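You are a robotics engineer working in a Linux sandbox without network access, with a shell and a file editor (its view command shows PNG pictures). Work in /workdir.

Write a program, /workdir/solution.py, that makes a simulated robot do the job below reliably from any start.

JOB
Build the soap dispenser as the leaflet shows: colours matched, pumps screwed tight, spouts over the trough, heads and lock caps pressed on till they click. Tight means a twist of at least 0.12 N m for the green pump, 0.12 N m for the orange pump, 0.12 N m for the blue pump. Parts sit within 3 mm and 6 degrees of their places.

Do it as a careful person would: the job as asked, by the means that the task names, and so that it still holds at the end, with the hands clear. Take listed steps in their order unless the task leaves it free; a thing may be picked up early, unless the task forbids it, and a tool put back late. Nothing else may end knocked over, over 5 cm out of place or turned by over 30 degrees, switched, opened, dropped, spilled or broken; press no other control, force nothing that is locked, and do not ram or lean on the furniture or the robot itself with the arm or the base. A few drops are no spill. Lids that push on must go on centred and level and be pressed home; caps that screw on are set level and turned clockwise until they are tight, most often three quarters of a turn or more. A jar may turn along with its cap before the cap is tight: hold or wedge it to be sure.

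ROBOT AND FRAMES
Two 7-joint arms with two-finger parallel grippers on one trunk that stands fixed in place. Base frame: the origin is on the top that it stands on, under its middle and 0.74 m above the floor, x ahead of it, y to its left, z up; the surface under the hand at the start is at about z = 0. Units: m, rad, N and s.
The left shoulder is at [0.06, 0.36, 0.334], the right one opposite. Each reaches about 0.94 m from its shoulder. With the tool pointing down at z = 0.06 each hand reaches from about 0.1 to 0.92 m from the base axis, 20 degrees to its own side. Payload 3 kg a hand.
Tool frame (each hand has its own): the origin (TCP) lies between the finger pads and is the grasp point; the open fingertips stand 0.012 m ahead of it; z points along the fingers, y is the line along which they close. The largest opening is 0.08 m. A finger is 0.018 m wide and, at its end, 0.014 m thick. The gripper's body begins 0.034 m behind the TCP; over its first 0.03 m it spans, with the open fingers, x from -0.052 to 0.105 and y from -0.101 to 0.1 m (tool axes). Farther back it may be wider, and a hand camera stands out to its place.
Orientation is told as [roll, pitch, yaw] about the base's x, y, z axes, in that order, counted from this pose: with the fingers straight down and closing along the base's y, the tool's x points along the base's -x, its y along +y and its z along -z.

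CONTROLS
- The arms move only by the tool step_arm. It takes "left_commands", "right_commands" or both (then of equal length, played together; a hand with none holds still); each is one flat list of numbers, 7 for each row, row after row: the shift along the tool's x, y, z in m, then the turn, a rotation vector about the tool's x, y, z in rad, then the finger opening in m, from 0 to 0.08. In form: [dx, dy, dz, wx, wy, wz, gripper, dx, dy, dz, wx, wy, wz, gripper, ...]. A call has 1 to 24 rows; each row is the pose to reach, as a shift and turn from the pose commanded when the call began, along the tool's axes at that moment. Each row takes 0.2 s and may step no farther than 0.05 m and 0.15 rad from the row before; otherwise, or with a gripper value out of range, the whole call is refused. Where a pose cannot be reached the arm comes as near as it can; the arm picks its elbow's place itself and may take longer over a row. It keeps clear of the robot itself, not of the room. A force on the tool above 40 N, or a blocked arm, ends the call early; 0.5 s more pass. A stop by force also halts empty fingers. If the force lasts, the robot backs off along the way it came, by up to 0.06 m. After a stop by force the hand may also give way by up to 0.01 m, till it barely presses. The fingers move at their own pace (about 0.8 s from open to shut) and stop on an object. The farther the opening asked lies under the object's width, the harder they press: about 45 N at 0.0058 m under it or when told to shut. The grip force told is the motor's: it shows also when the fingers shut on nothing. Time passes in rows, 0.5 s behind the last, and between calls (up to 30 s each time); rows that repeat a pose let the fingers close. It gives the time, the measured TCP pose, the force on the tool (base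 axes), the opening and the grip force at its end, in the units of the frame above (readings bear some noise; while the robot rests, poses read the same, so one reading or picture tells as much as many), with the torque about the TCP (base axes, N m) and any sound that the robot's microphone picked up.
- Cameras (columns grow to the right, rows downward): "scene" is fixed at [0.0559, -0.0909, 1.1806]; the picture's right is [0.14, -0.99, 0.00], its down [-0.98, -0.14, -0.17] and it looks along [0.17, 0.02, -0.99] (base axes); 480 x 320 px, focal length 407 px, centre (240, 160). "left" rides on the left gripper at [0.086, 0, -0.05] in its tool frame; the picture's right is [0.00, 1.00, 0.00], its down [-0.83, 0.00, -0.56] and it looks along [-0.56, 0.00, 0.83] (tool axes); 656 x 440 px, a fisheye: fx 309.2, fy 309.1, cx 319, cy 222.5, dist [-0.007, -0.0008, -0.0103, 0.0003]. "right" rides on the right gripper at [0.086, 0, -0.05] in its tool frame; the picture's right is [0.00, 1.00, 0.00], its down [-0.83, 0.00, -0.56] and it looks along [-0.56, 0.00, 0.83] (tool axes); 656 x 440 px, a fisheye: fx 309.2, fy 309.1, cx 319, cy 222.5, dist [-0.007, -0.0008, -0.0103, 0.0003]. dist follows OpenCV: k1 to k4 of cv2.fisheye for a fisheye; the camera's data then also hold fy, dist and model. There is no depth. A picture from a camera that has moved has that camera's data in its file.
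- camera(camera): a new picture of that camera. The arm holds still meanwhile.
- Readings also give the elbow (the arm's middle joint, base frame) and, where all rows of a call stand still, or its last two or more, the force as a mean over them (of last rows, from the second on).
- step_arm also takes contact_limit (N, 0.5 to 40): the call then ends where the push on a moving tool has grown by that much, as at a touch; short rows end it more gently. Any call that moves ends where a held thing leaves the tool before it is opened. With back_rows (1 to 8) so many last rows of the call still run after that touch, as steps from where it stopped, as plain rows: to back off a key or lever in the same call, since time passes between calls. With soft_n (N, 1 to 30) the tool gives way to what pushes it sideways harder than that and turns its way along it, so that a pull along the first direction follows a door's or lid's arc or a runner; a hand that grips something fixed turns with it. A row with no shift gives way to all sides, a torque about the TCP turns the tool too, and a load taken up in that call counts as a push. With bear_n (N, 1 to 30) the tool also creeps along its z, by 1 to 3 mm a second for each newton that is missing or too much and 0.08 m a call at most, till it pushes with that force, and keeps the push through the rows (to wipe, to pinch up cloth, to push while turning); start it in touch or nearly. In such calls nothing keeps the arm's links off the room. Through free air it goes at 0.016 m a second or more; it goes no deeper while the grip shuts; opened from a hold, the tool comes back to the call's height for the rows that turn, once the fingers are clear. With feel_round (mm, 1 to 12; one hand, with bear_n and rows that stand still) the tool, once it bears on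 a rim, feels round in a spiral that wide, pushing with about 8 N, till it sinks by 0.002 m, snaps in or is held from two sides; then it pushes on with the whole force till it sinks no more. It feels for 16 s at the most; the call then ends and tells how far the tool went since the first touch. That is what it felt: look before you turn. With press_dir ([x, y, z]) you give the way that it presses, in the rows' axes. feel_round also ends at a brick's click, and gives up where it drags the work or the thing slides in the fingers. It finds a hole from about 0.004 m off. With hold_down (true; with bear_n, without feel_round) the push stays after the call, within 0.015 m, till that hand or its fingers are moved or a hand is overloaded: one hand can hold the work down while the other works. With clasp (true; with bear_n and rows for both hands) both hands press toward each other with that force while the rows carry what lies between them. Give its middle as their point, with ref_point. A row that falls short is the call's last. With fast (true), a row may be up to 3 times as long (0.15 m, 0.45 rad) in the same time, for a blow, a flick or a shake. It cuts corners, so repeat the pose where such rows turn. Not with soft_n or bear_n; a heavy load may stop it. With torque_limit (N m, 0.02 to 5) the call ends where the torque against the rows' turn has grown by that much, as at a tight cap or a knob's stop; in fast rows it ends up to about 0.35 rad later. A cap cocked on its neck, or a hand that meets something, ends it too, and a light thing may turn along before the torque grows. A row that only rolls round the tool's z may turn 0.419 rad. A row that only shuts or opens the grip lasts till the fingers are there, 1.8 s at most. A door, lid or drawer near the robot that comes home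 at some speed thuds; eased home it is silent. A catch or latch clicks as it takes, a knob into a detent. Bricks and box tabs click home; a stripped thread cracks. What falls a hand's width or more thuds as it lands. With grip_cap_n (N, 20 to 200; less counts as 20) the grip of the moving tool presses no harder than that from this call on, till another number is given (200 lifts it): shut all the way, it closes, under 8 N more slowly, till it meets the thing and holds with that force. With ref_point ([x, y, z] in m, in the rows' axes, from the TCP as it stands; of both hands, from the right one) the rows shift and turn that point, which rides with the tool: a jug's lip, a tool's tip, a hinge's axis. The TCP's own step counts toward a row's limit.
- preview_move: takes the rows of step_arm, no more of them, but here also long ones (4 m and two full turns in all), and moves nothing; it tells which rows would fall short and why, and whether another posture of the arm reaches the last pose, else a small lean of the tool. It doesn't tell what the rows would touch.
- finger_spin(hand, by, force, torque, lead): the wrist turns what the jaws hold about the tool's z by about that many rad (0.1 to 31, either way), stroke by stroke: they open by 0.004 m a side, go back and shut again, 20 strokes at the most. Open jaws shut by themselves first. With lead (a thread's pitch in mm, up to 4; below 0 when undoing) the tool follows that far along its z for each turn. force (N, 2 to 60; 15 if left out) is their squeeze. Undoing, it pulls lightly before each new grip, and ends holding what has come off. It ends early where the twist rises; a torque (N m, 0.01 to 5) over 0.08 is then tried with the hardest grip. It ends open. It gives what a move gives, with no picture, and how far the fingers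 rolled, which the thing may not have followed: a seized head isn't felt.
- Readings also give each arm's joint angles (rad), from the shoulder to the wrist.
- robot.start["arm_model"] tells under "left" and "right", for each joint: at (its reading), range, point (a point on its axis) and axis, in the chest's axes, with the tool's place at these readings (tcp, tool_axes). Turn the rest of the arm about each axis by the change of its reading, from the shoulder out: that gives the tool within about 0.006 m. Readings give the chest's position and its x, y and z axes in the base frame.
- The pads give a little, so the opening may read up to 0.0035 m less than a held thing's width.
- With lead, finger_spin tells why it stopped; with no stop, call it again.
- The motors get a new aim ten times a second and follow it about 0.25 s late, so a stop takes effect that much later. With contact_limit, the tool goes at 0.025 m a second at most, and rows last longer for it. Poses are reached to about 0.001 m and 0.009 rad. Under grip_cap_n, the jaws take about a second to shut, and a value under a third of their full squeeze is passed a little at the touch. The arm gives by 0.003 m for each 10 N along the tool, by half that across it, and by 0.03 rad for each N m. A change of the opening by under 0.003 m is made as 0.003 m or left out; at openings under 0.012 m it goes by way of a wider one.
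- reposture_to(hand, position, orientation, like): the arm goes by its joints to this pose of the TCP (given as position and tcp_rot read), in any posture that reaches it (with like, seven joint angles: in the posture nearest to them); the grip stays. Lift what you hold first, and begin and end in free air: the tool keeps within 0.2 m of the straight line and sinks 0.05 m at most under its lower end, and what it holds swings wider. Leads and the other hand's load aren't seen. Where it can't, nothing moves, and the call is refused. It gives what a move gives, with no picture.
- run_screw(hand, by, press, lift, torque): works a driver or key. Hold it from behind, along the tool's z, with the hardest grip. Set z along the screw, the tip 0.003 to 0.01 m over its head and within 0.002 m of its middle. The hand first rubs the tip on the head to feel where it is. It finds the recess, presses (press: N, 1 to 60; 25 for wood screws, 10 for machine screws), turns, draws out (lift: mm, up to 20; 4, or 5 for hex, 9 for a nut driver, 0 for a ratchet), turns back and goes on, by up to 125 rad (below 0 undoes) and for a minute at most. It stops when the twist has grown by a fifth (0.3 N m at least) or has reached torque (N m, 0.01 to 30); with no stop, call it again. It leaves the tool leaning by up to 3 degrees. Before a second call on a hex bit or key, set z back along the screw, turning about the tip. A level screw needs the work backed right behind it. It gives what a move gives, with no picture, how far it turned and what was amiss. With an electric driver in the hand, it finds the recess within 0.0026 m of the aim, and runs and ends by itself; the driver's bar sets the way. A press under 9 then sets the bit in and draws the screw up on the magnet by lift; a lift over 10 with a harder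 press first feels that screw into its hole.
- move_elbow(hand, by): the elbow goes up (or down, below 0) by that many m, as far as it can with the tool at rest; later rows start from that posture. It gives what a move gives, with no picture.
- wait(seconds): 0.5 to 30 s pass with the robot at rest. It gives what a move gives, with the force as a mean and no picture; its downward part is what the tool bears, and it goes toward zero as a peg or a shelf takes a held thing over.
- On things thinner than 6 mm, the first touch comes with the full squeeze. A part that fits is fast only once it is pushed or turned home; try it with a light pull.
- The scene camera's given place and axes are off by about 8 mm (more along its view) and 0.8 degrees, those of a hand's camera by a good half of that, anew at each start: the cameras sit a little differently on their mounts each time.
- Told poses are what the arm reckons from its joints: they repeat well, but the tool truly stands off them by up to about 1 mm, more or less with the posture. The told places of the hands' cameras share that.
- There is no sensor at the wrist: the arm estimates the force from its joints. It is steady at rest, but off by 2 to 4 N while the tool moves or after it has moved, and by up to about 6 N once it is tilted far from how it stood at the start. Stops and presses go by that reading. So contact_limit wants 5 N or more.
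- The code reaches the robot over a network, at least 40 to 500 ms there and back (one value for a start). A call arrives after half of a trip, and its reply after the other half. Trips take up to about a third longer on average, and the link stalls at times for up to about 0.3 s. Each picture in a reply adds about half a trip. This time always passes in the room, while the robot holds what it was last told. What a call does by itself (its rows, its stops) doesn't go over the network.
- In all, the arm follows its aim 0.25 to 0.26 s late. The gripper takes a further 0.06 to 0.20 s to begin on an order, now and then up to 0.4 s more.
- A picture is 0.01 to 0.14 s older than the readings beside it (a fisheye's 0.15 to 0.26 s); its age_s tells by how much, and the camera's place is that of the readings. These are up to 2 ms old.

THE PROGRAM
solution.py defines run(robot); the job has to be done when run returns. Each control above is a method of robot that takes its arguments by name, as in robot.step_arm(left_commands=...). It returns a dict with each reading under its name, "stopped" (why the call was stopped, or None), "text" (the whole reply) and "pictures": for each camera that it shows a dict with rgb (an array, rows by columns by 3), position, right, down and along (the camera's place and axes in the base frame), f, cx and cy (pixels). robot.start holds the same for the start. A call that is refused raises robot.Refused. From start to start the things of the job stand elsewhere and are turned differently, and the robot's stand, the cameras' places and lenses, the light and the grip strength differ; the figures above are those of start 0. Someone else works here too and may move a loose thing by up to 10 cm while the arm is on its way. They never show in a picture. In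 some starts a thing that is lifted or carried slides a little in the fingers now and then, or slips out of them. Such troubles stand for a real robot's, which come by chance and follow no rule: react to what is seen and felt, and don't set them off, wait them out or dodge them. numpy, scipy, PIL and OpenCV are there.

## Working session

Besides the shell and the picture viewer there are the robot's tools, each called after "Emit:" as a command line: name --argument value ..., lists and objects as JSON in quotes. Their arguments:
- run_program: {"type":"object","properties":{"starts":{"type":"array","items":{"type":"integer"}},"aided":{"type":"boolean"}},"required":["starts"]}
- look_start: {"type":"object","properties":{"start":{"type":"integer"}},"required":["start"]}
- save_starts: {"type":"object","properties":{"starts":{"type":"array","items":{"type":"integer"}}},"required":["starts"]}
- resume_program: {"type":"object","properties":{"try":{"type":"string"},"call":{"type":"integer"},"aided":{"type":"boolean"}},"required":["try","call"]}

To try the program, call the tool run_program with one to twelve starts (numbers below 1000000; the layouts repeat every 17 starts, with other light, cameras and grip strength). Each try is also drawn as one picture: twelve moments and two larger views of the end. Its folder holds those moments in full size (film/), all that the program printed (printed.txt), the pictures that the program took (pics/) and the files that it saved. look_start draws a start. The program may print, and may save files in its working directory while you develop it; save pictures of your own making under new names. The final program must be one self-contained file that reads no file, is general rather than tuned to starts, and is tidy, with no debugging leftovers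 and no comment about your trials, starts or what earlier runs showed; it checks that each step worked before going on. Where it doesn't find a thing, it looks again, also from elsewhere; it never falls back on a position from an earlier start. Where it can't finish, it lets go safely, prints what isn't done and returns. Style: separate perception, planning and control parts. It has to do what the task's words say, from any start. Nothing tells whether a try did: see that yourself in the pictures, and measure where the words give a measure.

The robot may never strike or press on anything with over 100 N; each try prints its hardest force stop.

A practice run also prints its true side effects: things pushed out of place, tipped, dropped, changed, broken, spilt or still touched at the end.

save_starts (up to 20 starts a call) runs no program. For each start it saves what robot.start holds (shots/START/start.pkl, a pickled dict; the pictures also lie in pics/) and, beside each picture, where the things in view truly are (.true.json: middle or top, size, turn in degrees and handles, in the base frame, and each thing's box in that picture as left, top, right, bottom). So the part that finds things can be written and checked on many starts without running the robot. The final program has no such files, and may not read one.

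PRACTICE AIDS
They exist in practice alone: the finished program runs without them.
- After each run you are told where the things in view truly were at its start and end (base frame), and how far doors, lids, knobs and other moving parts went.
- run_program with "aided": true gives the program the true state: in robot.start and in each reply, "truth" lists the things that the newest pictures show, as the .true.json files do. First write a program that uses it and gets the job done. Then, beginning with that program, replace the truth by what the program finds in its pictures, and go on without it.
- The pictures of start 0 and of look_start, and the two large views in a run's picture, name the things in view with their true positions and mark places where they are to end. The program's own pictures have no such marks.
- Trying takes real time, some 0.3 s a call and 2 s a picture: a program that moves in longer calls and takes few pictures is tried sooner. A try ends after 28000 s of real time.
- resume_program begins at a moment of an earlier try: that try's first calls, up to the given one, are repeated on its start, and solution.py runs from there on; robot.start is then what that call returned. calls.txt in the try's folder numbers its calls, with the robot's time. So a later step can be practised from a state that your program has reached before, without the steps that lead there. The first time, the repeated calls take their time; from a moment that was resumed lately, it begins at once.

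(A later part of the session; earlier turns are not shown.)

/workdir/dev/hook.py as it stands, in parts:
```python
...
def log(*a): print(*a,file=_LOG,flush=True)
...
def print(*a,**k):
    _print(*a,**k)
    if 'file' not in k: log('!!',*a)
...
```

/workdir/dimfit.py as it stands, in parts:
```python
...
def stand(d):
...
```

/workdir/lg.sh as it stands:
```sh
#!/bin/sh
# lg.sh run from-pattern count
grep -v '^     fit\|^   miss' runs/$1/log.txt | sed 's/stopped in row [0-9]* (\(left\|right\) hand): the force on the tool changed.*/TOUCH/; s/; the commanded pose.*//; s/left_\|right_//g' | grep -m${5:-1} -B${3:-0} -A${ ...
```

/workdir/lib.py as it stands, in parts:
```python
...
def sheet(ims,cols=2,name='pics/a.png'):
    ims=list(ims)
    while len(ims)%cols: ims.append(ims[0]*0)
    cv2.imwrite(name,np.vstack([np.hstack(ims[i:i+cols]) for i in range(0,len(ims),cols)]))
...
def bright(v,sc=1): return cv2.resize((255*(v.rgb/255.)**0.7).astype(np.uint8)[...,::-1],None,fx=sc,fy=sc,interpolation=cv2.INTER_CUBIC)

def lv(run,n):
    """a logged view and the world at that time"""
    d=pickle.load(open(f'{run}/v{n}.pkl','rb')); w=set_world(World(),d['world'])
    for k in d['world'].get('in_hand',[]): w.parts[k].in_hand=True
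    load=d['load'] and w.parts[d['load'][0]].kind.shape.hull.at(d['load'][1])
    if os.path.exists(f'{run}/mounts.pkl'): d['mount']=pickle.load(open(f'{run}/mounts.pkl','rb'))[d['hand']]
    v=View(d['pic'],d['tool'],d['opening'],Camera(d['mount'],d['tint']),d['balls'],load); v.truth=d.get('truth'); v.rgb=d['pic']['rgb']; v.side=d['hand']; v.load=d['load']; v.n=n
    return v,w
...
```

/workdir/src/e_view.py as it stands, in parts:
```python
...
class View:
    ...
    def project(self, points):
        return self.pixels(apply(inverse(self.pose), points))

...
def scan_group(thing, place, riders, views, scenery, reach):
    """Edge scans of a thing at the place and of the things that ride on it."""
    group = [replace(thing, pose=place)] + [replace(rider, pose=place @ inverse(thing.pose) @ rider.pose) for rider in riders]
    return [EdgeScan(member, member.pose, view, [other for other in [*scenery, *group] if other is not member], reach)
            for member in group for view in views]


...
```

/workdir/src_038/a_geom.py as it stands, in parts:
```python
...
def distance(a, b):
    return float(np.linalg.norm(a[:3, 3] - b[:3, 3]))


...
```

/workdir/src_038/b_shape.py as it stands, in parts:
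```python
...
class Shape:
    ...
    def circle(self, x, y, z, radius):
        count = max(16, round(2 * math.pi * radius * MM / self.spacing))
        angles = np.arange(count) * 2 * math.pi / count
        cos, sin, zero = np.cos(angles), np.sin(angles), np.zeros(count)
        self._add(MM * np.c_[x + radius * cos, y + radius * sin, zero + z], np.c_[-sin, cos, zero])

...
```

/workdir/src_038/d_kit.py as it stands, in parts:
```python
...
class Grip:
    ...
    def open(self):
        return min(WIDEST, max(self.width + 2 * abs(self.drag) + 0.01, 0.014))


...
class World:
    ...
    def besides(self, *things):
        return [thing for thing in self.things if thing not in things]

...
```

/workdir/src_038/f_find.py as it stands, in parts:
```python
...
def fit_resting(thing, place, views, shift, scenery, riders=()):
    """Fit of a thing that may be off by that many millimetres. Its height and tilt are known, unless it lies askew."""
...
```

View /workdir/pics/a.png

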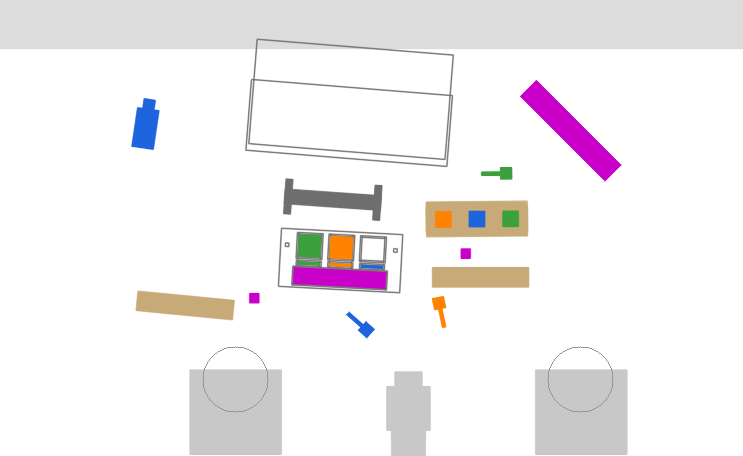

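```bash
cd /workdir; cat > t103.py <<'E'
import re,glob
for f in sorted(glob.glob('runs/0[23][0-9]_*/log.txt')):
    if f<'runs/029': continue
    n=0; out=[]; t0=0
    for l in open(f):
        m=re.match(r'== t=([\d.]+) .*take (.*?) (left|right)',l)
        if m: cur=m[2].replace('name ','').replace('lock ','').replace('pump head','head').split()[-1]; n+=1; t0=float(m[1])
        m=re.match(r'\s+t=([\d.]+) z=([\d.]+).*left the tool',l)
        if m: out.append(f'{n}:{cur}@z{float(m[2]):.0f}+{float(m[1])-t0:.0f}s')
    print(f[5:8],f.split('start')[1][:-8],f'({n})',' '.join(out),end=' || ')
E
python t103.py
```

```text
029 34 (11) 4:plate@z185+28s || 029 35 (5) 3:plate@z258+88s || 029 36 (13)  || 029 37 (7)  || 029 38 (19) 1:plate@z120+36s || 029 39 (15) 4:trough@z251+64s || 029 40 (9) 4:plate@z230+108s || 029 41 (19) 1:bar@z362+55s || 029 42 (22)  || 029 43 (18) 1:bar@z164+57s || 029 44 (11) 1:bar@z305+55s 9:bar@z292+51s 10:bar@z208+182s || 029 45 (7)  || 030 38 (0)  || 030 39 (0)  || 030 44 (0)  || 031 38 (5)  || 031 39 (5)  || 031 44 (5) 2:plate@z377+37s || 032 36 (0)  || 032 42 (0)  || 033 47 (13) 4:plate@z74+38s 12:plate@z184+34s || 033 48 (19)  || 037 51 (10) 8:bar@z248+228s || 037 52 (0)  || 037 53 (17)  || 037 54 (10)  || 037 55 (18)  || 037 56 (0)  || 037 57 (21)  || 037 58 (19) 4:plate@z193+24s || 037 59 (9)  || 037 60 (56) 2:plate@z99+55s 5:plate@z28+42s 9:plate@z66+57s 25:plate@z100+34s 38:plate@z223+55s 39:plate@z356+43s 44:plate@z149+53s 54:bar@z173+39s || 037 61 (17)  || 037 62 (26)  || 038 63 (22)  || 038 64 (20)  || 038 65 (8) 8:bottle@z217+30s || 038 66 (22) 1:plate@z61+62s 21:head@z89+27s || 038 67 (19)  || 038 68 (17)  || 038 69 (16)  || 038 70 (19)  || 038 71 (24)  || 038 72 (19)  || 038 73 (29) 9:bar@z223+28s 19:head@z140+22s || 038 74 (18)  || 
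```

```bash
cd /workdir; cat src/c_arm.py | sed -n 1,105p; W=220 ./lg.sh 038_start64 'take trough' 0 24; W=220 ./lg.sh 038_start72 'trough: the stand is not' 8 6;  W=220 ./lg.sh 038_start73 'pump: the stand is not' 8 6; W=220 ./lg.sh 038_start66 'trough: the stand is not' 8 6
```

```text
# ======================================================================================
# Arm kinematics
# ======================================================================================

class Arm:
    """Kinematics of one seven-joint arm. Postures are arrays whose last axis holds the joint angles."""

    OFFSETS = (0, 0, 0, 0.0825, -0.0825, 0, 0.088)
    LENGTHS = (0.333, 0, 0.316, 0, 0.384, 0, 0)
    TWISTS = (0, -1, 1, 1, -1, 1, 1)
    READING_RANGE = np.array([(-2.862, -1.728, -2.862, 0.105, -2.862, -0.576, -3.647),
                              (2.862, 1.728, 2.862, 3.037, 2.862, 3.124, 2.077)])
    TOOL = planar(z=0.207, yaw=0.75 * math.pi)
    ZERO = np.array([0, 0, 0, 0, 0, math.pi, math.pi / 4])

    def __init__(self, hand):
        self.hand = hand
        self.side = 1 if hand == "left" else -1
        self.base = planar(0.06, 0.36 * self.side, 0.001)
        self.signs = np.array([-self.side, 1, -self.side, -1, -self.side, -1, -self.side])
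        self.low, self.high = np.sort(self.from_readings(self.READING_RANGE), axis=0)
        self.links = [pose((a, 0, 0), (twist * math.pi / 2, 0, 0)) @ planar(z=d)
                      for a, d, twist in zip(self.OFFSETS, self.LENGTHS, self.TWISTS)]

    def from_readings(self, readings):
        return self.signs * readings + self.ZERO

    def to_readings(self, posture):
        return self.signs * (posture - self.ZERO)

    def _joint(self, index, angles):
        turn = np.zeros(np.shape(angles) + (4, 4))
        turn[..., 0, 0] = turn[..., 1, 1] = np.cos(angles)
        turn[..., 1, 0] = np.sin(angles)
        turn[..., 0, 1] = -turn[..., 1, 0]
        turn[..., 2, 2] = turn[..., 3, 3] = 1
        return self.links[index] @ turn

    def frames(self, postures):
        """Poses of the base, the seven links and the tool."""
        frames = [np.broadcast_to(self.base, postures.shape[:-1] + (4, 4))]
        for index in range(7):
            frames.append(frames[-1] @ self._joint(index, postures[..., index]))
        return np.stack(frames + [frames[-1] @ self.TOOL], -3)

    def tool(self, postures):
        return self.frames(postures)[..., -1, :, :]

    def slack(self, postures):
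        """Distance of the joints from their nearest limit."""
        return np.minimum(postures - self.low, self.high - postures).min(-1)

    def postures(self, tool, samples=120):
        """A spread of all postures that reach the tool pose, in closed form for each angle of the last joint."""
        q7 = np.linspace(self.low[6], self.high[6], samples)
        wrist = inverse(self.base) @ tool @ inverse(self.TOOL) @ np.linalg.inv(self._joint(6, q7))
        shoulder = np.einsum("nij,ni->nj", wrist[:, :3, :3], (0, 0, self.LENGTHS[0]) - wrist[:, :3, 3])
        offset, upper, lower = self.OFFSETS[3], self.LENGTHS[2], self.LENGTHS[4]
        a, b = math.hypot(upper, offset), math.hypot(lower, offset)
        with np.errstate(invalid="ignore"):
            q4 = (np.arccos((a * a + b * b - np.sum(shoulder ** 2, 1)) / (2 * a * b)) - math.pi
                  - math.atan2(offset, upper) - math.atan2(offset, lower))
            across = offset - offset * np.cos(q4) - upper * np.sin(q4)
            along = -lower + offset * np.sin(q4) - upper * np.cos(q4)
            spread = np.arccos(along / np.hypot(shoulder[:, 0], shoulder[:, 1]))
        found = []
        for sign in (-1, 1):
            q6 = (np.arctan2(shoulder[:, 0], shoulder[:, 1]) + sign * spread) % (2 * math.pi)
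            forward = shoulder[:, 0] * np.cos(q6) - shoulder[:, 1] * np.sin(q6)
            q5 = np.arctan2(shoulder[:, 2] / across, forward / across)
            forearm = self._joint(3, q4) @ self._joint(4, q5) @ self._joint(5, q6)
            turn = wrist[:, :3, :3] @ forearm[:, :3, :3].transpose(0, 2, 1)
            for flip in (-1, 1):
                q1 = np.arctan2(flip * turn[:, 1, 2], flip * turn[:, 0, 2])
                q2 = flip * np.arccos(np.clip(turn[:, 2, 2], -1, 1))
                q3 = np.arctan2(flip * turn[:, 2, 1], -flip * turn[:, 2, 0])
                found.append(np.c_[q1, q2, q3, q4, q5, q6, q7])
        found = np.vstack(found)
        return found[self.slack(found) > 0]

    def jacobian(self, frames):
        axes, points = frames[..., 1:8, :3, 2], frames[..., 1:8, :3, 3]
        swing = np.cross(axes, frames[..., 8:, :3, 3] - points)
        return np.concatenate([swing, axes], -1).swapaxes(-1, -2)

    def agility(self, frames):
        """The Jacobian's least singular value. Where it is small, the force that the arm reckons is far off."""
        return np.linalg.svd(self.jacobian(frames), compute_uv=False)[..., -1]

    def follow(self, postures, tool):
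        """The nearest postures that reach a tool pose close by, and which of them got there."""
        for _ in range(5):
            frames = self.frames(postures)
            now = frames[..., -1, :, :]
            error = np.concatenate([tool[:3, 3] - now[..., :3, 3],
                                    np.cross(now[..., :3, :3], tool[:3, :3], axis=-2).sum(-1) / 2], -1)
            if np.abs(error).max() < 1e-5:
                break
            jacobian = self.jacobian(frames)
            square = jacobian @ jacobian.swapaxes(-1, -2) + 1e-5 * np.eye(6)
            postures = postures + (jacobian.swapaxes(-1, -2) @ np.linalg.solve(square, error[..., None]))[..., 0]
        return postures, np.abs(error).max(-1) < 1e-3


ARMS = {hand: Arm(hand) for hand in HANDS}
== t=603.7 cpu=197 take trough left grip#13 0.6+0.2+0.7 
       trough True T[-1.1, 0.9, 0.5] yaw0.3 tilt0/0
       trough True T[0.5, 1.1, 0.5] yaw0.4 tilt0/0
   took True w=0.0022
   hand v81 before T[-0.2, 0.4, -0.4] yaw-0.4 tilt0/0 after T[-0.2, 0.4, -0.5] yaw-0.1 tilt0/0 d=[0.1 0.0 0.2|-0.0 -0.2 -0.4]
!! trough: the stand is not where it was
== t=640.8 recover False
   seek True [293.7 167.4 0.0|0.0 0.0 -87.6] T[-0.6, 0.3, 0.5] yaw-0.4 tilt0/0
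   recovered t=663.4 cpu=199
   hand v85 before T[-1.3, -0.1, -3.2] yaw0.6 tilt1/0 after T[-0.3, -0.1, -1.7] yaw0.4 tilt1/1 d=[-1.1 -0.0 -1.5|-0.0 1.2 0.2]
!! trough: the stand is not where it was
== t=668.6 recover True
   seek True [293.7 167.5 0.0|0.0 0.0 -87.6] T[-0.4, 0.3, 0.5] yaw-0.4 tilt0/0
   hand v89 before T[-0.3, -0.5, -2.4] yaw0.2 tilt1/0 after T[-0.0, -0.5, -1.5] yaw0.2 tilt1/0 d=[-0.3 -0.0 -0.8|0.0 -0.1 0.1]
   hand v90 before T[0.1, 0.3, -1.1] yaw0.3 tilt1/0 after T[-0.1, 0.3, -0.4] yaw0.3 tilt1/0 d=[0.2 0.0 -0.7|0.0 -0.5 -0.0]
     t=719.1 z=23.4 F=[-0.3  0.7  2.1] Tz=0.29 w=0.0019  TOUCH
       trough True T[1.1, 0.6, 0.5] yaw-0.1 tilt0/0
locate 4 14 doubt [] moved []
   recovered t=776.1 cpu=212
== t=776.1 cpu=217 take trough left grip#3 0.6+0.1+0.7 
       trough True T[0.7, 0.0, 0.5] yaw-0.3 tilt0/0
       trough True T[0.7, 0.3, 0.5] yaw-0.2 tilt0/0
   took True w=0.0022
   hand v108 before T[-0.1, -0.5, 0.4] yaw-0.2 tilt0/0 after T[-0.2, -0.5, 0.6] yaw-0.4 tilt0/0 d=[0.2 -0.0 -0.1|-0.0 -0.1 0.1]
       stand True T[-0.5, -0.9, 0.5] yaw-0.2 tilt0/0
   touch [-0.3 0.0 3.6|-0.0 -0.0 -0.2] short=0.004
   seated [-0.3 0.0 3.6|-0.0 -0.0 -0.2] fast=False
   inseat v80 blue name plate True [0.7 -0.2 -0.4|-0.5 0.4 -0.1] 0.63/320 T[0.6, -0.2, -0.2] yaw0.2 tilt0/0
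== t=531.8 cpu=145 take trough right grip#0 0.0+0.3+0.3 
       trough True T[1.7, 0.3, 0.5] yaw0.3 tilt0/0
       trough True T[1.4, 0.7, 0.5] yaw0.4 tilt0/0
   took True w=0.0021
   hand v83 before T[0.4, -0.6, 1.4] yaw0.2 tilt0/0 after T[0.7, -0.6, 1.6] yaw-0.2 tilt0/0 d=[-0.3 -0.0 -0.2|-0.0 -0.0 0.4]
!! trough: the stand is not where it was
== t=560.1 recover False
   seek True [332.4 -119.7 0.0|0.0 0.0 87.1] T[-0.3, -0.6, 0.5] yaw-0.1 tilt0/0
   recovered t=575.2 cpu=147
   hand v87 before T[-0.1, -0.6, 1.7] yaw0.1 tilt0/0 after T[-0.0, -0.7, 1.8] yaw0.1 tilt0/0 d=[-0.1 0.0 -0.1|0.0 0.0 -0.0]
       stand True T[0.3, 4.1, 0.5] yaw1.6 tilt0/0
   hand v88 before T[0.5, -0.3, 1.1] yaw0.4 tilt0/0 after T[0.5, -0.3, 0.9] yaw0.4 tilt0/0 d=[0.1 -0.0 0.2|0.0 0.1 -0.0]
   hand v184 before T[-0.2, -0.6, -0.3] yaw0.0 tilt0/0 after T[-0.2, -0.6, -0.5] yaw0.0 tilt0/0 d=[-0.0 -0.0 0.3|0.0 -0.0 -0.0]
       stand True T[-1.4, -0.1, 0.5] yaw0.4 tilt0/0
       orange bottle True T[-1.0, -1.1, -0.2] yaw-0.4 tilt0/0
     t=1559.8 z=121.1 F=[-0.3  2.3 -0.8] Tz=0.10 w=0.0307  TOUCH
   touch [0.3 -0.7 6.3|-0.1 -0.2 0.1] short=0
   seated [0.3 -0.7 6.3|-0.1 -0.2 0.1] fast=False
   inseat v185 orange pump True [0.7 0.0 5.4|-0.1 1.3 0.0] 0.65/178 T[-0.2, -0.5, 6.3] yaw0.0 tilt0/0
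== t=1565.8 screw orange pump
!! orange pump: the stand is not where it was
== t=1569.9 recover False
locate 7 14 doubt [] moved []
   recovered t=1625.1 cpu=258
== t=1625.1 screw orange pump
       stand True T[-1.1, -0.8, 0.5] yaw0.3 tilt0/0
   inseat v201 orange pump True [0.4 0.1 6.7|0.1 0.1 -0.0] 0.69/195 T[0.5, -0.9, 6.3] yaw0.0 tilt0/0
   fallen trough [271.2 -174.0 12.9|3.1 -7.0 -100.9] 0.68/1133 askew=True T[-0.1, -2.4, -0.1] yaw0.1 tilt1/7
locate 7 18 doubt [] moved ['trough[271.2 -174.0 12.9|3.1 -7.0 -100.9]']
   recovered t=1088.7 cpu=281
== t=1088.7 cpu=284 take trough left grip#0 0.0+0.3+0.3 
       trough True T[-1.3, 0.2, -1.5] yaw-0.1 tilt1/2
       trough True T[-1.5, 0.2, -0.5] yaw0.1 tilt1/1
   took True w=0.002
   hand v170 before T[-0.7, -0.9, -0.5] yaw0.0 tilt1/0 after T[-1.4, -0.9, 0.1] yaw0.2 tilt1/1 d=[0.9 -0.0 -0.5|-0.0 -1.0 -0.1]
!! trough: the stand is not where it was
== t=1138.0 recover False
   seek True [304.0 -178.1 0.0|-0.0 -0.0 -101.2] T[-0.1, 0.0, 0.5] yaw0.2 tilt0/0
   recovered t=1149.5 cpu=285
   hand v174 before T[-1.2, -0.8, -0.6] yaw0.6 tilt0/0 after T[-0.3, -0.8, -0.3] yaw0.6 tilt0/0 d=[-0.9 -0.0 -0.3|-0.0 0.0 -0.0]
       stand True T[0.4, -0.2, 0.5] yaw0.6 tilt0/0
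   hand v175 before T[-0.1, -0.8, -0.1] yaw0.6 tilt0/0 after T[-0.1, -0.8, -0.2] yaw0.5 tilt0/0 d=[-0.0 -0.0 0.1|-0.0 0.1 0.0]
```

```bash
cd /workdir; cat > t104.py <<'E'
from lib import *
ims=[]
for a in sys.argv[1:]:
    r,n=a.split(':'); v,w=lv(glob.glob(f'runs/*_start{r}')[-1] if '_' not in r else 'runs/'+r,int(n)); im=bright(v)
    for s in scan_group(w.stand,w.stand.pose,w.seated,[v],w.besides(w.stand,*w.seated),2):
        for q in v.project(s.points): cv2.circle(im,(int(q[0]*16),int(q[1]*16)),12,(255,0,255),-1,cv2.LINE_AA,4)
    im=cv2.resize(im[::-1,::-1],None,fx=0.75,fy=0.75,interpolation=cv2.INTER_AREA); s0=w.stand.pose
    f=fit_resting(w.stand,s0,[v],3,w.besides(w.stand,*w.seated),w.seated)
    cv2.putText(im,f'{a} {f.support:.2f}/{f.count} {distance(f.pose,s0)*1000:.1f}',(3,16),0,0.6,(0,255,255)); ims.append(im)
sheet(ims,3)
E
python t104.py 038_start64:81 038_start64:85 038_start72:83 038_start72:87 038_start66:170 038_start73:186; grep -n 'fit v186\|fit v8[37] stand' runs/038_start73/log.txt runs/038_start72/log.txt
```

```text
runs/038_start73/log.txt:130:     fit v83 stand 3.0 [-0.1 -0.3 0.2|0.0 0.0 -0.2] 0.76/398
runs/038_start73/log.txt:131:     fit v83 stand 1.0 [0.0 0.0 0.2|0.0 0.0 -0.0] 0.76/398
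runs/038_start73/log.txt:440:     fit v186 stand 3.0 [-0.1 -0.8 0.2|0.0 0.0 -0.1] 0.37/1289
runs/038_start72/log.txt:126:     fit v83 stand 3.0 [-4.6 4.1 0.1|0.0 0.0 0.4] 0.26/104
runs/038_start72/log.txt:135:     fit v87 stand 3.0 [-0.7 -4.6 0.2|0.0 0.0 -1.6] 0.63/101
runs/038_start72/log.txt:136:     fit v87 stand 1.0 [-0.0 -0.0 0.2|0.0 0.0 -0.0] 0.61/101
```

View /workdir/pics/a.png

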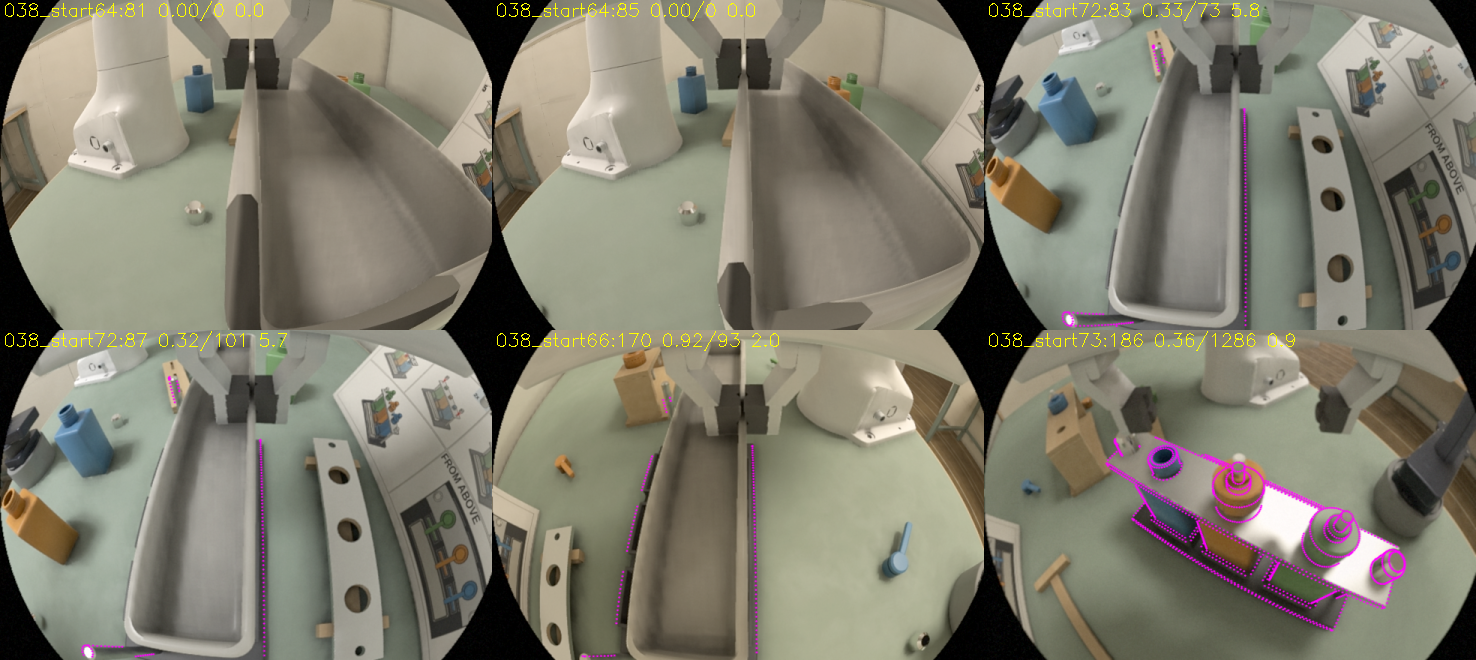

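```bash
cd /workdir && wc -l src/*.py && cat src/d_kit.py
```

```text
   103 src/a_geom.py
   195 src/b_shape.py
   105 src/c_arm.py
   266 src/d_kit.py
   342 src/e_view.py
   412 src/f_find.py
   551 src/g_plan.py
   198 src/h_control.py
    98 src/i_scout.py
   320 src/j_job.py
  2590 total
# ======================================================================================
# The kit: shapes, grips and seats
# ======================================================================================

FINGER_AHEAD = 0.012
FINGER_HALF_WIDTH = 0.009
WIDEST = 0.08
TILTS = np.radians([0, 12, -12, 24, -24, 36, -36, 47, -47])
ROUGH = 4.0

GRIPPER_BODY = Boxes.spanning(MM * np.array([
    ((-22, 22), (-103, 102), (-110, -34)), ((-32, 32), (-45, 45), (-126, -90)), ((-52, -20), (-17, 17), (-80, -45)),
    ((20, 85), (-8, 8), (-95, -62)), ((-22, 22), (-90, -40), (-145, -100))]))
CAMERA_BODY = Boxes.spanning(MM * np.array([((-26, 8.6), (-17, 17), (-25.5, -2))])).at(pose((0.086, 0, -0.05), (0, -0.594, 0)))
PALM = Boxes.joined([GRIPPER_BODY, CAMERA_BODY])


def fingers(opening):
    """Boxes round the two fingers in the tool's frame, from the tips to the knuckles."""
    steps = ((9, 0, 14.5, -7, 12), (10, 0, 20, -16, -7), (11, 0, 27, -34, -16))
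    return Boxes.spanning([((-half * MM, half * MM), (side * (opening / 2 + inner * MM), side * (opening / 2 + outer * MM)),
                            (back * MM, front * MM)) for side in (-1, 1) for half, inner, outer, back, front in steps])


@dataclass(eq=False)
class Grip:
    """A way to hold a part."""
    tool: np.ndarray    # the tool's pose in the part's frame
    width: float        # between the pads
    cost: float
    drag: float = 0.0   # the hand comes down that far to one side, and the closing fingers draw the part over
    slew: float = 0.0   # it comes down that much askew, and they turn the part square

    @property
    def landing(self):
        """The tool's pose in the part's frame before the fingers close."""
        aside = self.tool @ planar(y=self.drag)
        return planar(*aside[:3, 3], self.slew) @ shifted(aside, -aside[:3, 3])

    @property
    def rough(self):
        """Good enough to bring the part out into the open, but not to fit it."""
        return self.cost >= ROUGH

    @property
    def open(self):
        return min(WIDEST, max(self.width + 2 * abs(self.drag) + 0.01, 0.014))


def grips(tips, width, yaws, cost=0.0, xs=(0,), y=0.0, drags=(0,), tilts=TILTS):
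    """Grips from above at each tilt, with the lowest corner of the fingers at the height tips. In mm and degrees."""
    def height(tilt):
        return tips * MM + FINGER_AHEAD * math.cos(tilt) + FINGER_HALF_WIDTH * abs(math.sin(tilt))

    return [Grip(planar(x * MM, y * MM, height(tilt), math.radians(yaw)) @ TOOL_DOWN @ pose(turn=(0, tilt, 0)),
                 width * MM, cost + 1.5 * abs(tilt), drag * MM) for x in xs for drag in drags for yaw in yaws for tilt in tilts]


def edge_grips(cost, tilts, x=0.0, z=16.3, rolls=(0,)):
    """Grips on a plate that may lie flat, reaching just past its middle: across its length, or rolled, across its height."""
    for tilt, roll in itertools.product(np.radians(tilts), np.radians(rolls)):
        tool = pose((x * MM, 0, z * MM), (0, roll, 0)) @ planar(yaw=math.pi / 2) @ TOOL_DOWN @ pose(turn=(0, tilt, 0))
        reach = FINGER_AHEAD * abs(tool[1, 2]) + FINGER_HALF_WIDTH * abs(tool[1, 0])
        yield Grip(shifted(tool, (0, np.sign(tool[1, 2]) * (MM - reach), 0)), (32 if roll else 44) * MM, cost)


@dataclass(eq=False)
class Kind:
    """What is known of a kind of thing beforehand."""
    name: str
    shape: Shape
    turns: int = 2           # it looks the same after this share of a full turn
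    grips: tuple = ()
    entry: float = 0.0       # how far it goes down into or over its seat
    snag: float = 0.012      # the least height over its seat at which it can snag
    proud: float = 0.0       # how far it stands over its seat before it is pressed or screwed home
    fall: float = 0.0        # how far over its seat it may be let go
    give: tuple = (0, 0, 3)  # how it may move between the fingers, as for spread
    lift: float = 0.004      # how far it has to rise to come free of where it is kept
    level: float = 0.0       # height in mm at which its outline from above is sought
    sure: float = 0.45       # support from which its fit is believed
    matte: bool = True       # its upward faces are brighter than its walls
    tint: str = "grey"       # of a thing without a colour of its own
    rests: tuple = (np.eye(4),)   # ways in which it may rest, over a point of the table
    twins: tuple = (0.0,)    # turns after which its outline from above may be mistaken for itself

    @property
    def fine_grips(self):
        return [grip for grip in self.grips if not grip.rough]

    @property
    def symmetries(self):
        return [planar(yaw=2 * math.pi * step / self.turns) for step in range(self.turns)]


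BAYS = dict(zip(COLOURS, (-66, 0, 66)))
POSTS = (-113, 113)
DECK, FLOOR, POCKET_Y, SLOT_Y, RECESS_Y = 8.5, 10.2, 26.8, -9.5, -36.6
SHOULDER, BAR_THICKNESS = 82.3, 6.0
ROUND = 24
CLUTTER = 0.11      # height of the things that anybody may have moved


def resting(height, roll=0):
    return pose((0, 0, height * MM), (math.radians(roll), 0, 0))


def stand_shape():
    shape = Shape(4.0).box(0, 0, 0, DECK, 253, 121.2).frame(0, RECESS_Y, DECK, 13.9, 193.2, 34.6, 2.2)
    for x in BAYS.values():
        shape.frame(x, POCKET_Y, DECK, 29.6, 47.6, 47.6, 3.1).frame(x, SLOT_Y, DECK, 19.5, 45.5, 5, 3.3)
    for x in POSTS:
        shape.cylinder(x, POCKET_Y, DECK, 106.6, 3.6, foot=False, plain=True)
    return shape


def bar_shape():
    shape = Shape(3.0).box(0, 0, 0, 6.7, 248.4, 46.3)
    for x, radius in [(x, 12.9) for x in BAYS.values()] + [(x, 4.4) for x in POSTS]:
        shape.hole(x, 0, -50, 6.7, radius)
    return shape


STAND = Kind("stand", stand_shape(), turns=1, level=6, twins=(0, math.pi))
FLAT = resting(2, 90)
RIGHTING = [*edge_grips(2.2, [57], z=24.5), *edge_grips(2.2, [-39], z=28.5)]     # they can stand a flat plate up
FETCHING = [grip for x, z, rolls in ((0, 16, [0]), (0, 7, [0]), (0, 26, [0]), (0, 16.3, [90]), (13, 16.3, [90]), (-13, 16.3, [90]))
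            for tilts, cost in (([90, -90], ROUGH), ([70, -70, 110, -110], ROUGH + 0.5)) for grip in edge_grips(cost, tilts, x, z, rolls)]
PLATE = Kind("name plate", Shape(1.5).box(0, 0, 0.3, 32.3, 43.4, 4), entry=0.0107, fall=0.004, give=(3, 0, 3), lift=0.008,
             level=27, rests=(resting(0), FLAT),
             grips=grips(17.5, 4, [0]) + grips(22.8, 4, [0], 0.8) + grips(17.5, 4, [0], 1, xs=(-14, 14)) + grips(22.8, 44, [90], 2)
             + RIGHTING + FETCHING)
TROUGH = Kind("trough", Shape(3.0).frame(0, 0, 0, 16.9, 184.6, 26.5, 2.85).solid(0, 0, 0, 2, 185, 27), entry=0.005,
              give=(3, 0, 4, 0, 1, 0.3), level=9,
              grips=grips(5.2, 2.7, [0, 180], y=-14.65) + grips(5.2, 2.7, [0, 180], 1, xs=(-45, 45), y=-14.65)
              + grips(5.2, 2.7, [90], 2, xs=(-93.65, 93.65)) + grips(3, 32, [0], ROUGH, xs=(0, -45, 45, -80, 80)))
BOTTLE = Kind("bottle", Shape().box(0, 0, 0.7, 81.5, 44.6, 44.6).cylinder(0, 0, 81.5, 102, 11.6).hole(0, 0, 10, 102, 8.7),
              turns=4, entry=0.0208, give=(2, 0, 3), level=42, sure=0.36,
              rests=(resting(0), resting(22.7, 90)), twins=(0, 0.5, -0.5),
              grips=grips(70, 46, [0]) + grips(85, 23.2, [0, 22, 45, 68], ROUGH))
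BAR = Kind("lock bar", bar_shape(), entry=0.0202, snag=0.006, fall=0.0065, give=(3, 0, 4, 0, 1.5, 0.3), level=3,
           rests=(resting(0), resting(12)),
           grips=grips(-5, 46, [0]) + grips(1, 46, [0], 0.8) + grips(-4, 46, [0], ROUGH, xs=(0, -45, 45), drags=(0, -13, 13))
           + grips(1, 46, [0], ROUGH + 1, xs=(0, -45, 45), drags=(0, -13, 13))
           + grips(1, 44, [90], ROUGH + 1.5, xs=(-33, 33), tilts=TILTS[3:]))
CAP = Kind("lock cap", Shape(1.2).cylinder(0, 0, 0, 15.4, 9.45).cylinder(0, 0, 15.4, 19.1, 6.6, foot=False, plain=True),
           turns=ROUND, entry=0.0105, proud=0.002, level=18, sure=0.6, matte=False,
           grips=grips(3, 19, [0]) + grips(8, 19, [0], ROUGH) + grips(6, 19, [0], ROUGH + 0.5, drags=(-25, 25)))
PUMP = Kind("pump", Shape(1.5).cylinder(0, 0, 0, 19, 16).cylinder(0, 0, 19, 25, 7.3)
            .cylinder(0, 0, 25, 36.5, 3.5, plain=True).cylinder(0, 0, -66, 0, 2.6, plain=True),
            turns=ROUND, entry=0.08, proud=0.0065, lift=0.068, level=9, rests=(resting(90),), grips=grips(3, 32, [0]))
NODDING = resting(5, 20)
HEAD = Kind("pump head", Shape(1.5).cylinder(0, 0, 0, 14, 10.3).cylinder(0, 0, 14, 19.5, 11.5)
            .box(0, -30.5, 13.2, 19.3, 6.6, 41), turns=1, entry=0.0115, proud=0.005, give=(0, 0, 0, 0, 0, 6), lift=0.01, level=15,
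            rests=(resting(0), resting(8), NODDING),
            grips=grips(3, 23, [90, -90]) + grips(9, 23, [90, -90], 0.6) + grips(6, 23, [65, 115, -65, -115], 1.2)
            + grips(9, 62.5, [0, 180], ROUGH, y=-19.75) + grips(9, 6.6, [90, -90], ROUGH + 0.5, y=-30)
            + grips(6, 23, [90, -90], ROUGH + 0.5, drags=(-23, 23)))

HOLDER_SLOTS = [planar(x, 0, 0.006) for x in (-0.07, 0, 0.07)]
HOLDER = Kind("plate holder", Shape(3.0).box(0, 0, 0, 13, 201, 40), level=9, tint="wood")
RACK = Kind("pump rack", Shape(3.0).box(0, 0, 82, 90, 210, 52).box(0, 0, 0, 7, 210, 72)
            .solid(-101, 0, 7, 82, 8, 52).solid(101, 0, 7, 82, 8, 52), level=45, tint="wood")
CRADLE = Kind("bar rest", Shape().solid(0, 0, 0, 6, 200, 30).solid(-93, 0, 0, 12, 14, 72).solid(93, 0, 0, 12, 14, 72))
BOARD = Kind("head board", Shape(3.0).box(0, 0, 0, 8, 200, 40).solid(-70, 0, 8, 16, 6, 6).solid(0, 0, 8, 16, 6, 6)
             .solid(70, 0, 8, 16, 6, 6), level=6, tint="wood")
LEAFLET = Kind("leaflet", Shape(8.0).box(0, 153, -1, 0, 420, 306).solid(0, 158, -100, -8, 410, 286), turns=1, matte=False,
               rests=(resting(0, 62),))


@dataclass(eq=False)
class Thing:
    """One thing on the table, what it rests on, and for a part of the kit its seat in the stand's frame."""
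    kind: Kind
    colour: str = ""
    seat: np.ndarray = None
    pose: np.ndarray = None
    on: "Thing" = None
    in_hand: bool = False
    askew: bool = False                         # it has fallen, and may lie any way
    fast: bool = False                          # pressed home or screwed tight
    turned: float = 0.0                         # how far it has been screwed on
    failed: set = field(default_factory=set)    # the hands and grips with which it could not be taken

    def __str__(self):
        return f"{self.colour} {self.kind.name}".strip()

    @property
    def seated(self):
        return self.on is not None and self.on.kind is STAND

    @property
    def tint(self):
        return self.colour or self.kind.tint

    @property
    def loose(self):
        return self.pose is not None and not self.seated and not self.in_hand

    @property
    def done(self):
        return self.seated and (self.fast or not self.kind.proud)

    @property
    def hull(self):
        return self.kind.shape.hull.at(self.pose)


def alike(part, place):
    return [place @ turn for turn in part.kind.symmetries]


def kit():
    """The parts in the leaflet's order."""
    def part(kind, x, y, z, colour=""):
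        return Thing(kind, colour, planar(x * MM, y * MM, z * MM))

    def one_in_each_bay(kind, y, z):
        return [part(kind, x, y, z, colour) for colour, x in BAYS.items()]

    bar_top = FLOOR + SHOULDER + BAR_THICKNESS
    return (one_in_each_bay(PLATE, SLOT_Y, FLOOR) + [part(TROUGH, 0, RECESS_Y, FLOOR)]
            + one_in_each_bay(BOTTLE, POCKET_Y, FLOOR) + [part(BAR, 0, POCKET_Y, FLOOR + SHOULDER)]
            + [part(CAP, x, POCKET_Y, bar_top + 0.3) for x in POSTS]
            + one_in_each_bay(PUMP, POCKET_Y, bar_top + 1.8) + one_in_each_bay(HEAD, POCKET_Y, bar_top + 28.5))


class World:
    """Everything that is known about the table, the things on it and the two arms."""

    def __init__(self):
        self.parts = kit()
        self.fixtures = [Thing(kind) for kind in (STAND, LEAFLET, RACK, HOLDER, BOARD, CRADLE)]
        self.stand, self.leaflet, self.rack, self.holder, self.board, self.cradle = self.fixtures
        self.table = None
        self.room = None
        self.postures = {}

    @property
    def things(self):
        return [thing for thing in self.fixtures + self.parts if thing.pose is not None and not thing.in_hand]

    def besides(self, *things):
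        return [thing for thing in self.things if thing not in things]

    @property
    def seated(self):
        return [part for part in self.parts if part.seated]

    def of_kind(self, kind):
        return [thing for thing in self.fixtures + self.parts if thing.kind is kind]

    def part(self, kind, colour=""):
        return next(part for part in self.of_kind(kind) if part.colour == colour)

    def goal(self, part, like=None):
        """The part's pose in its seat; of those that look the same, the one nearest to the given pose."""
        goals = alike(part, self.stand.pose @ part.seat)
        return goals[0] if like is None else min(goals, key=lambda goal: angle_between(goal, like))

    def move(self, thing, place):
        """Moves a thing, and with it whatever rests on it."""
        for rider in self.parts:
            if rider.on is thing and thing.pose is not None:
                rider.pose = place @ inverse(thing.pose) @ rider.pose
        thing.pose = place
```

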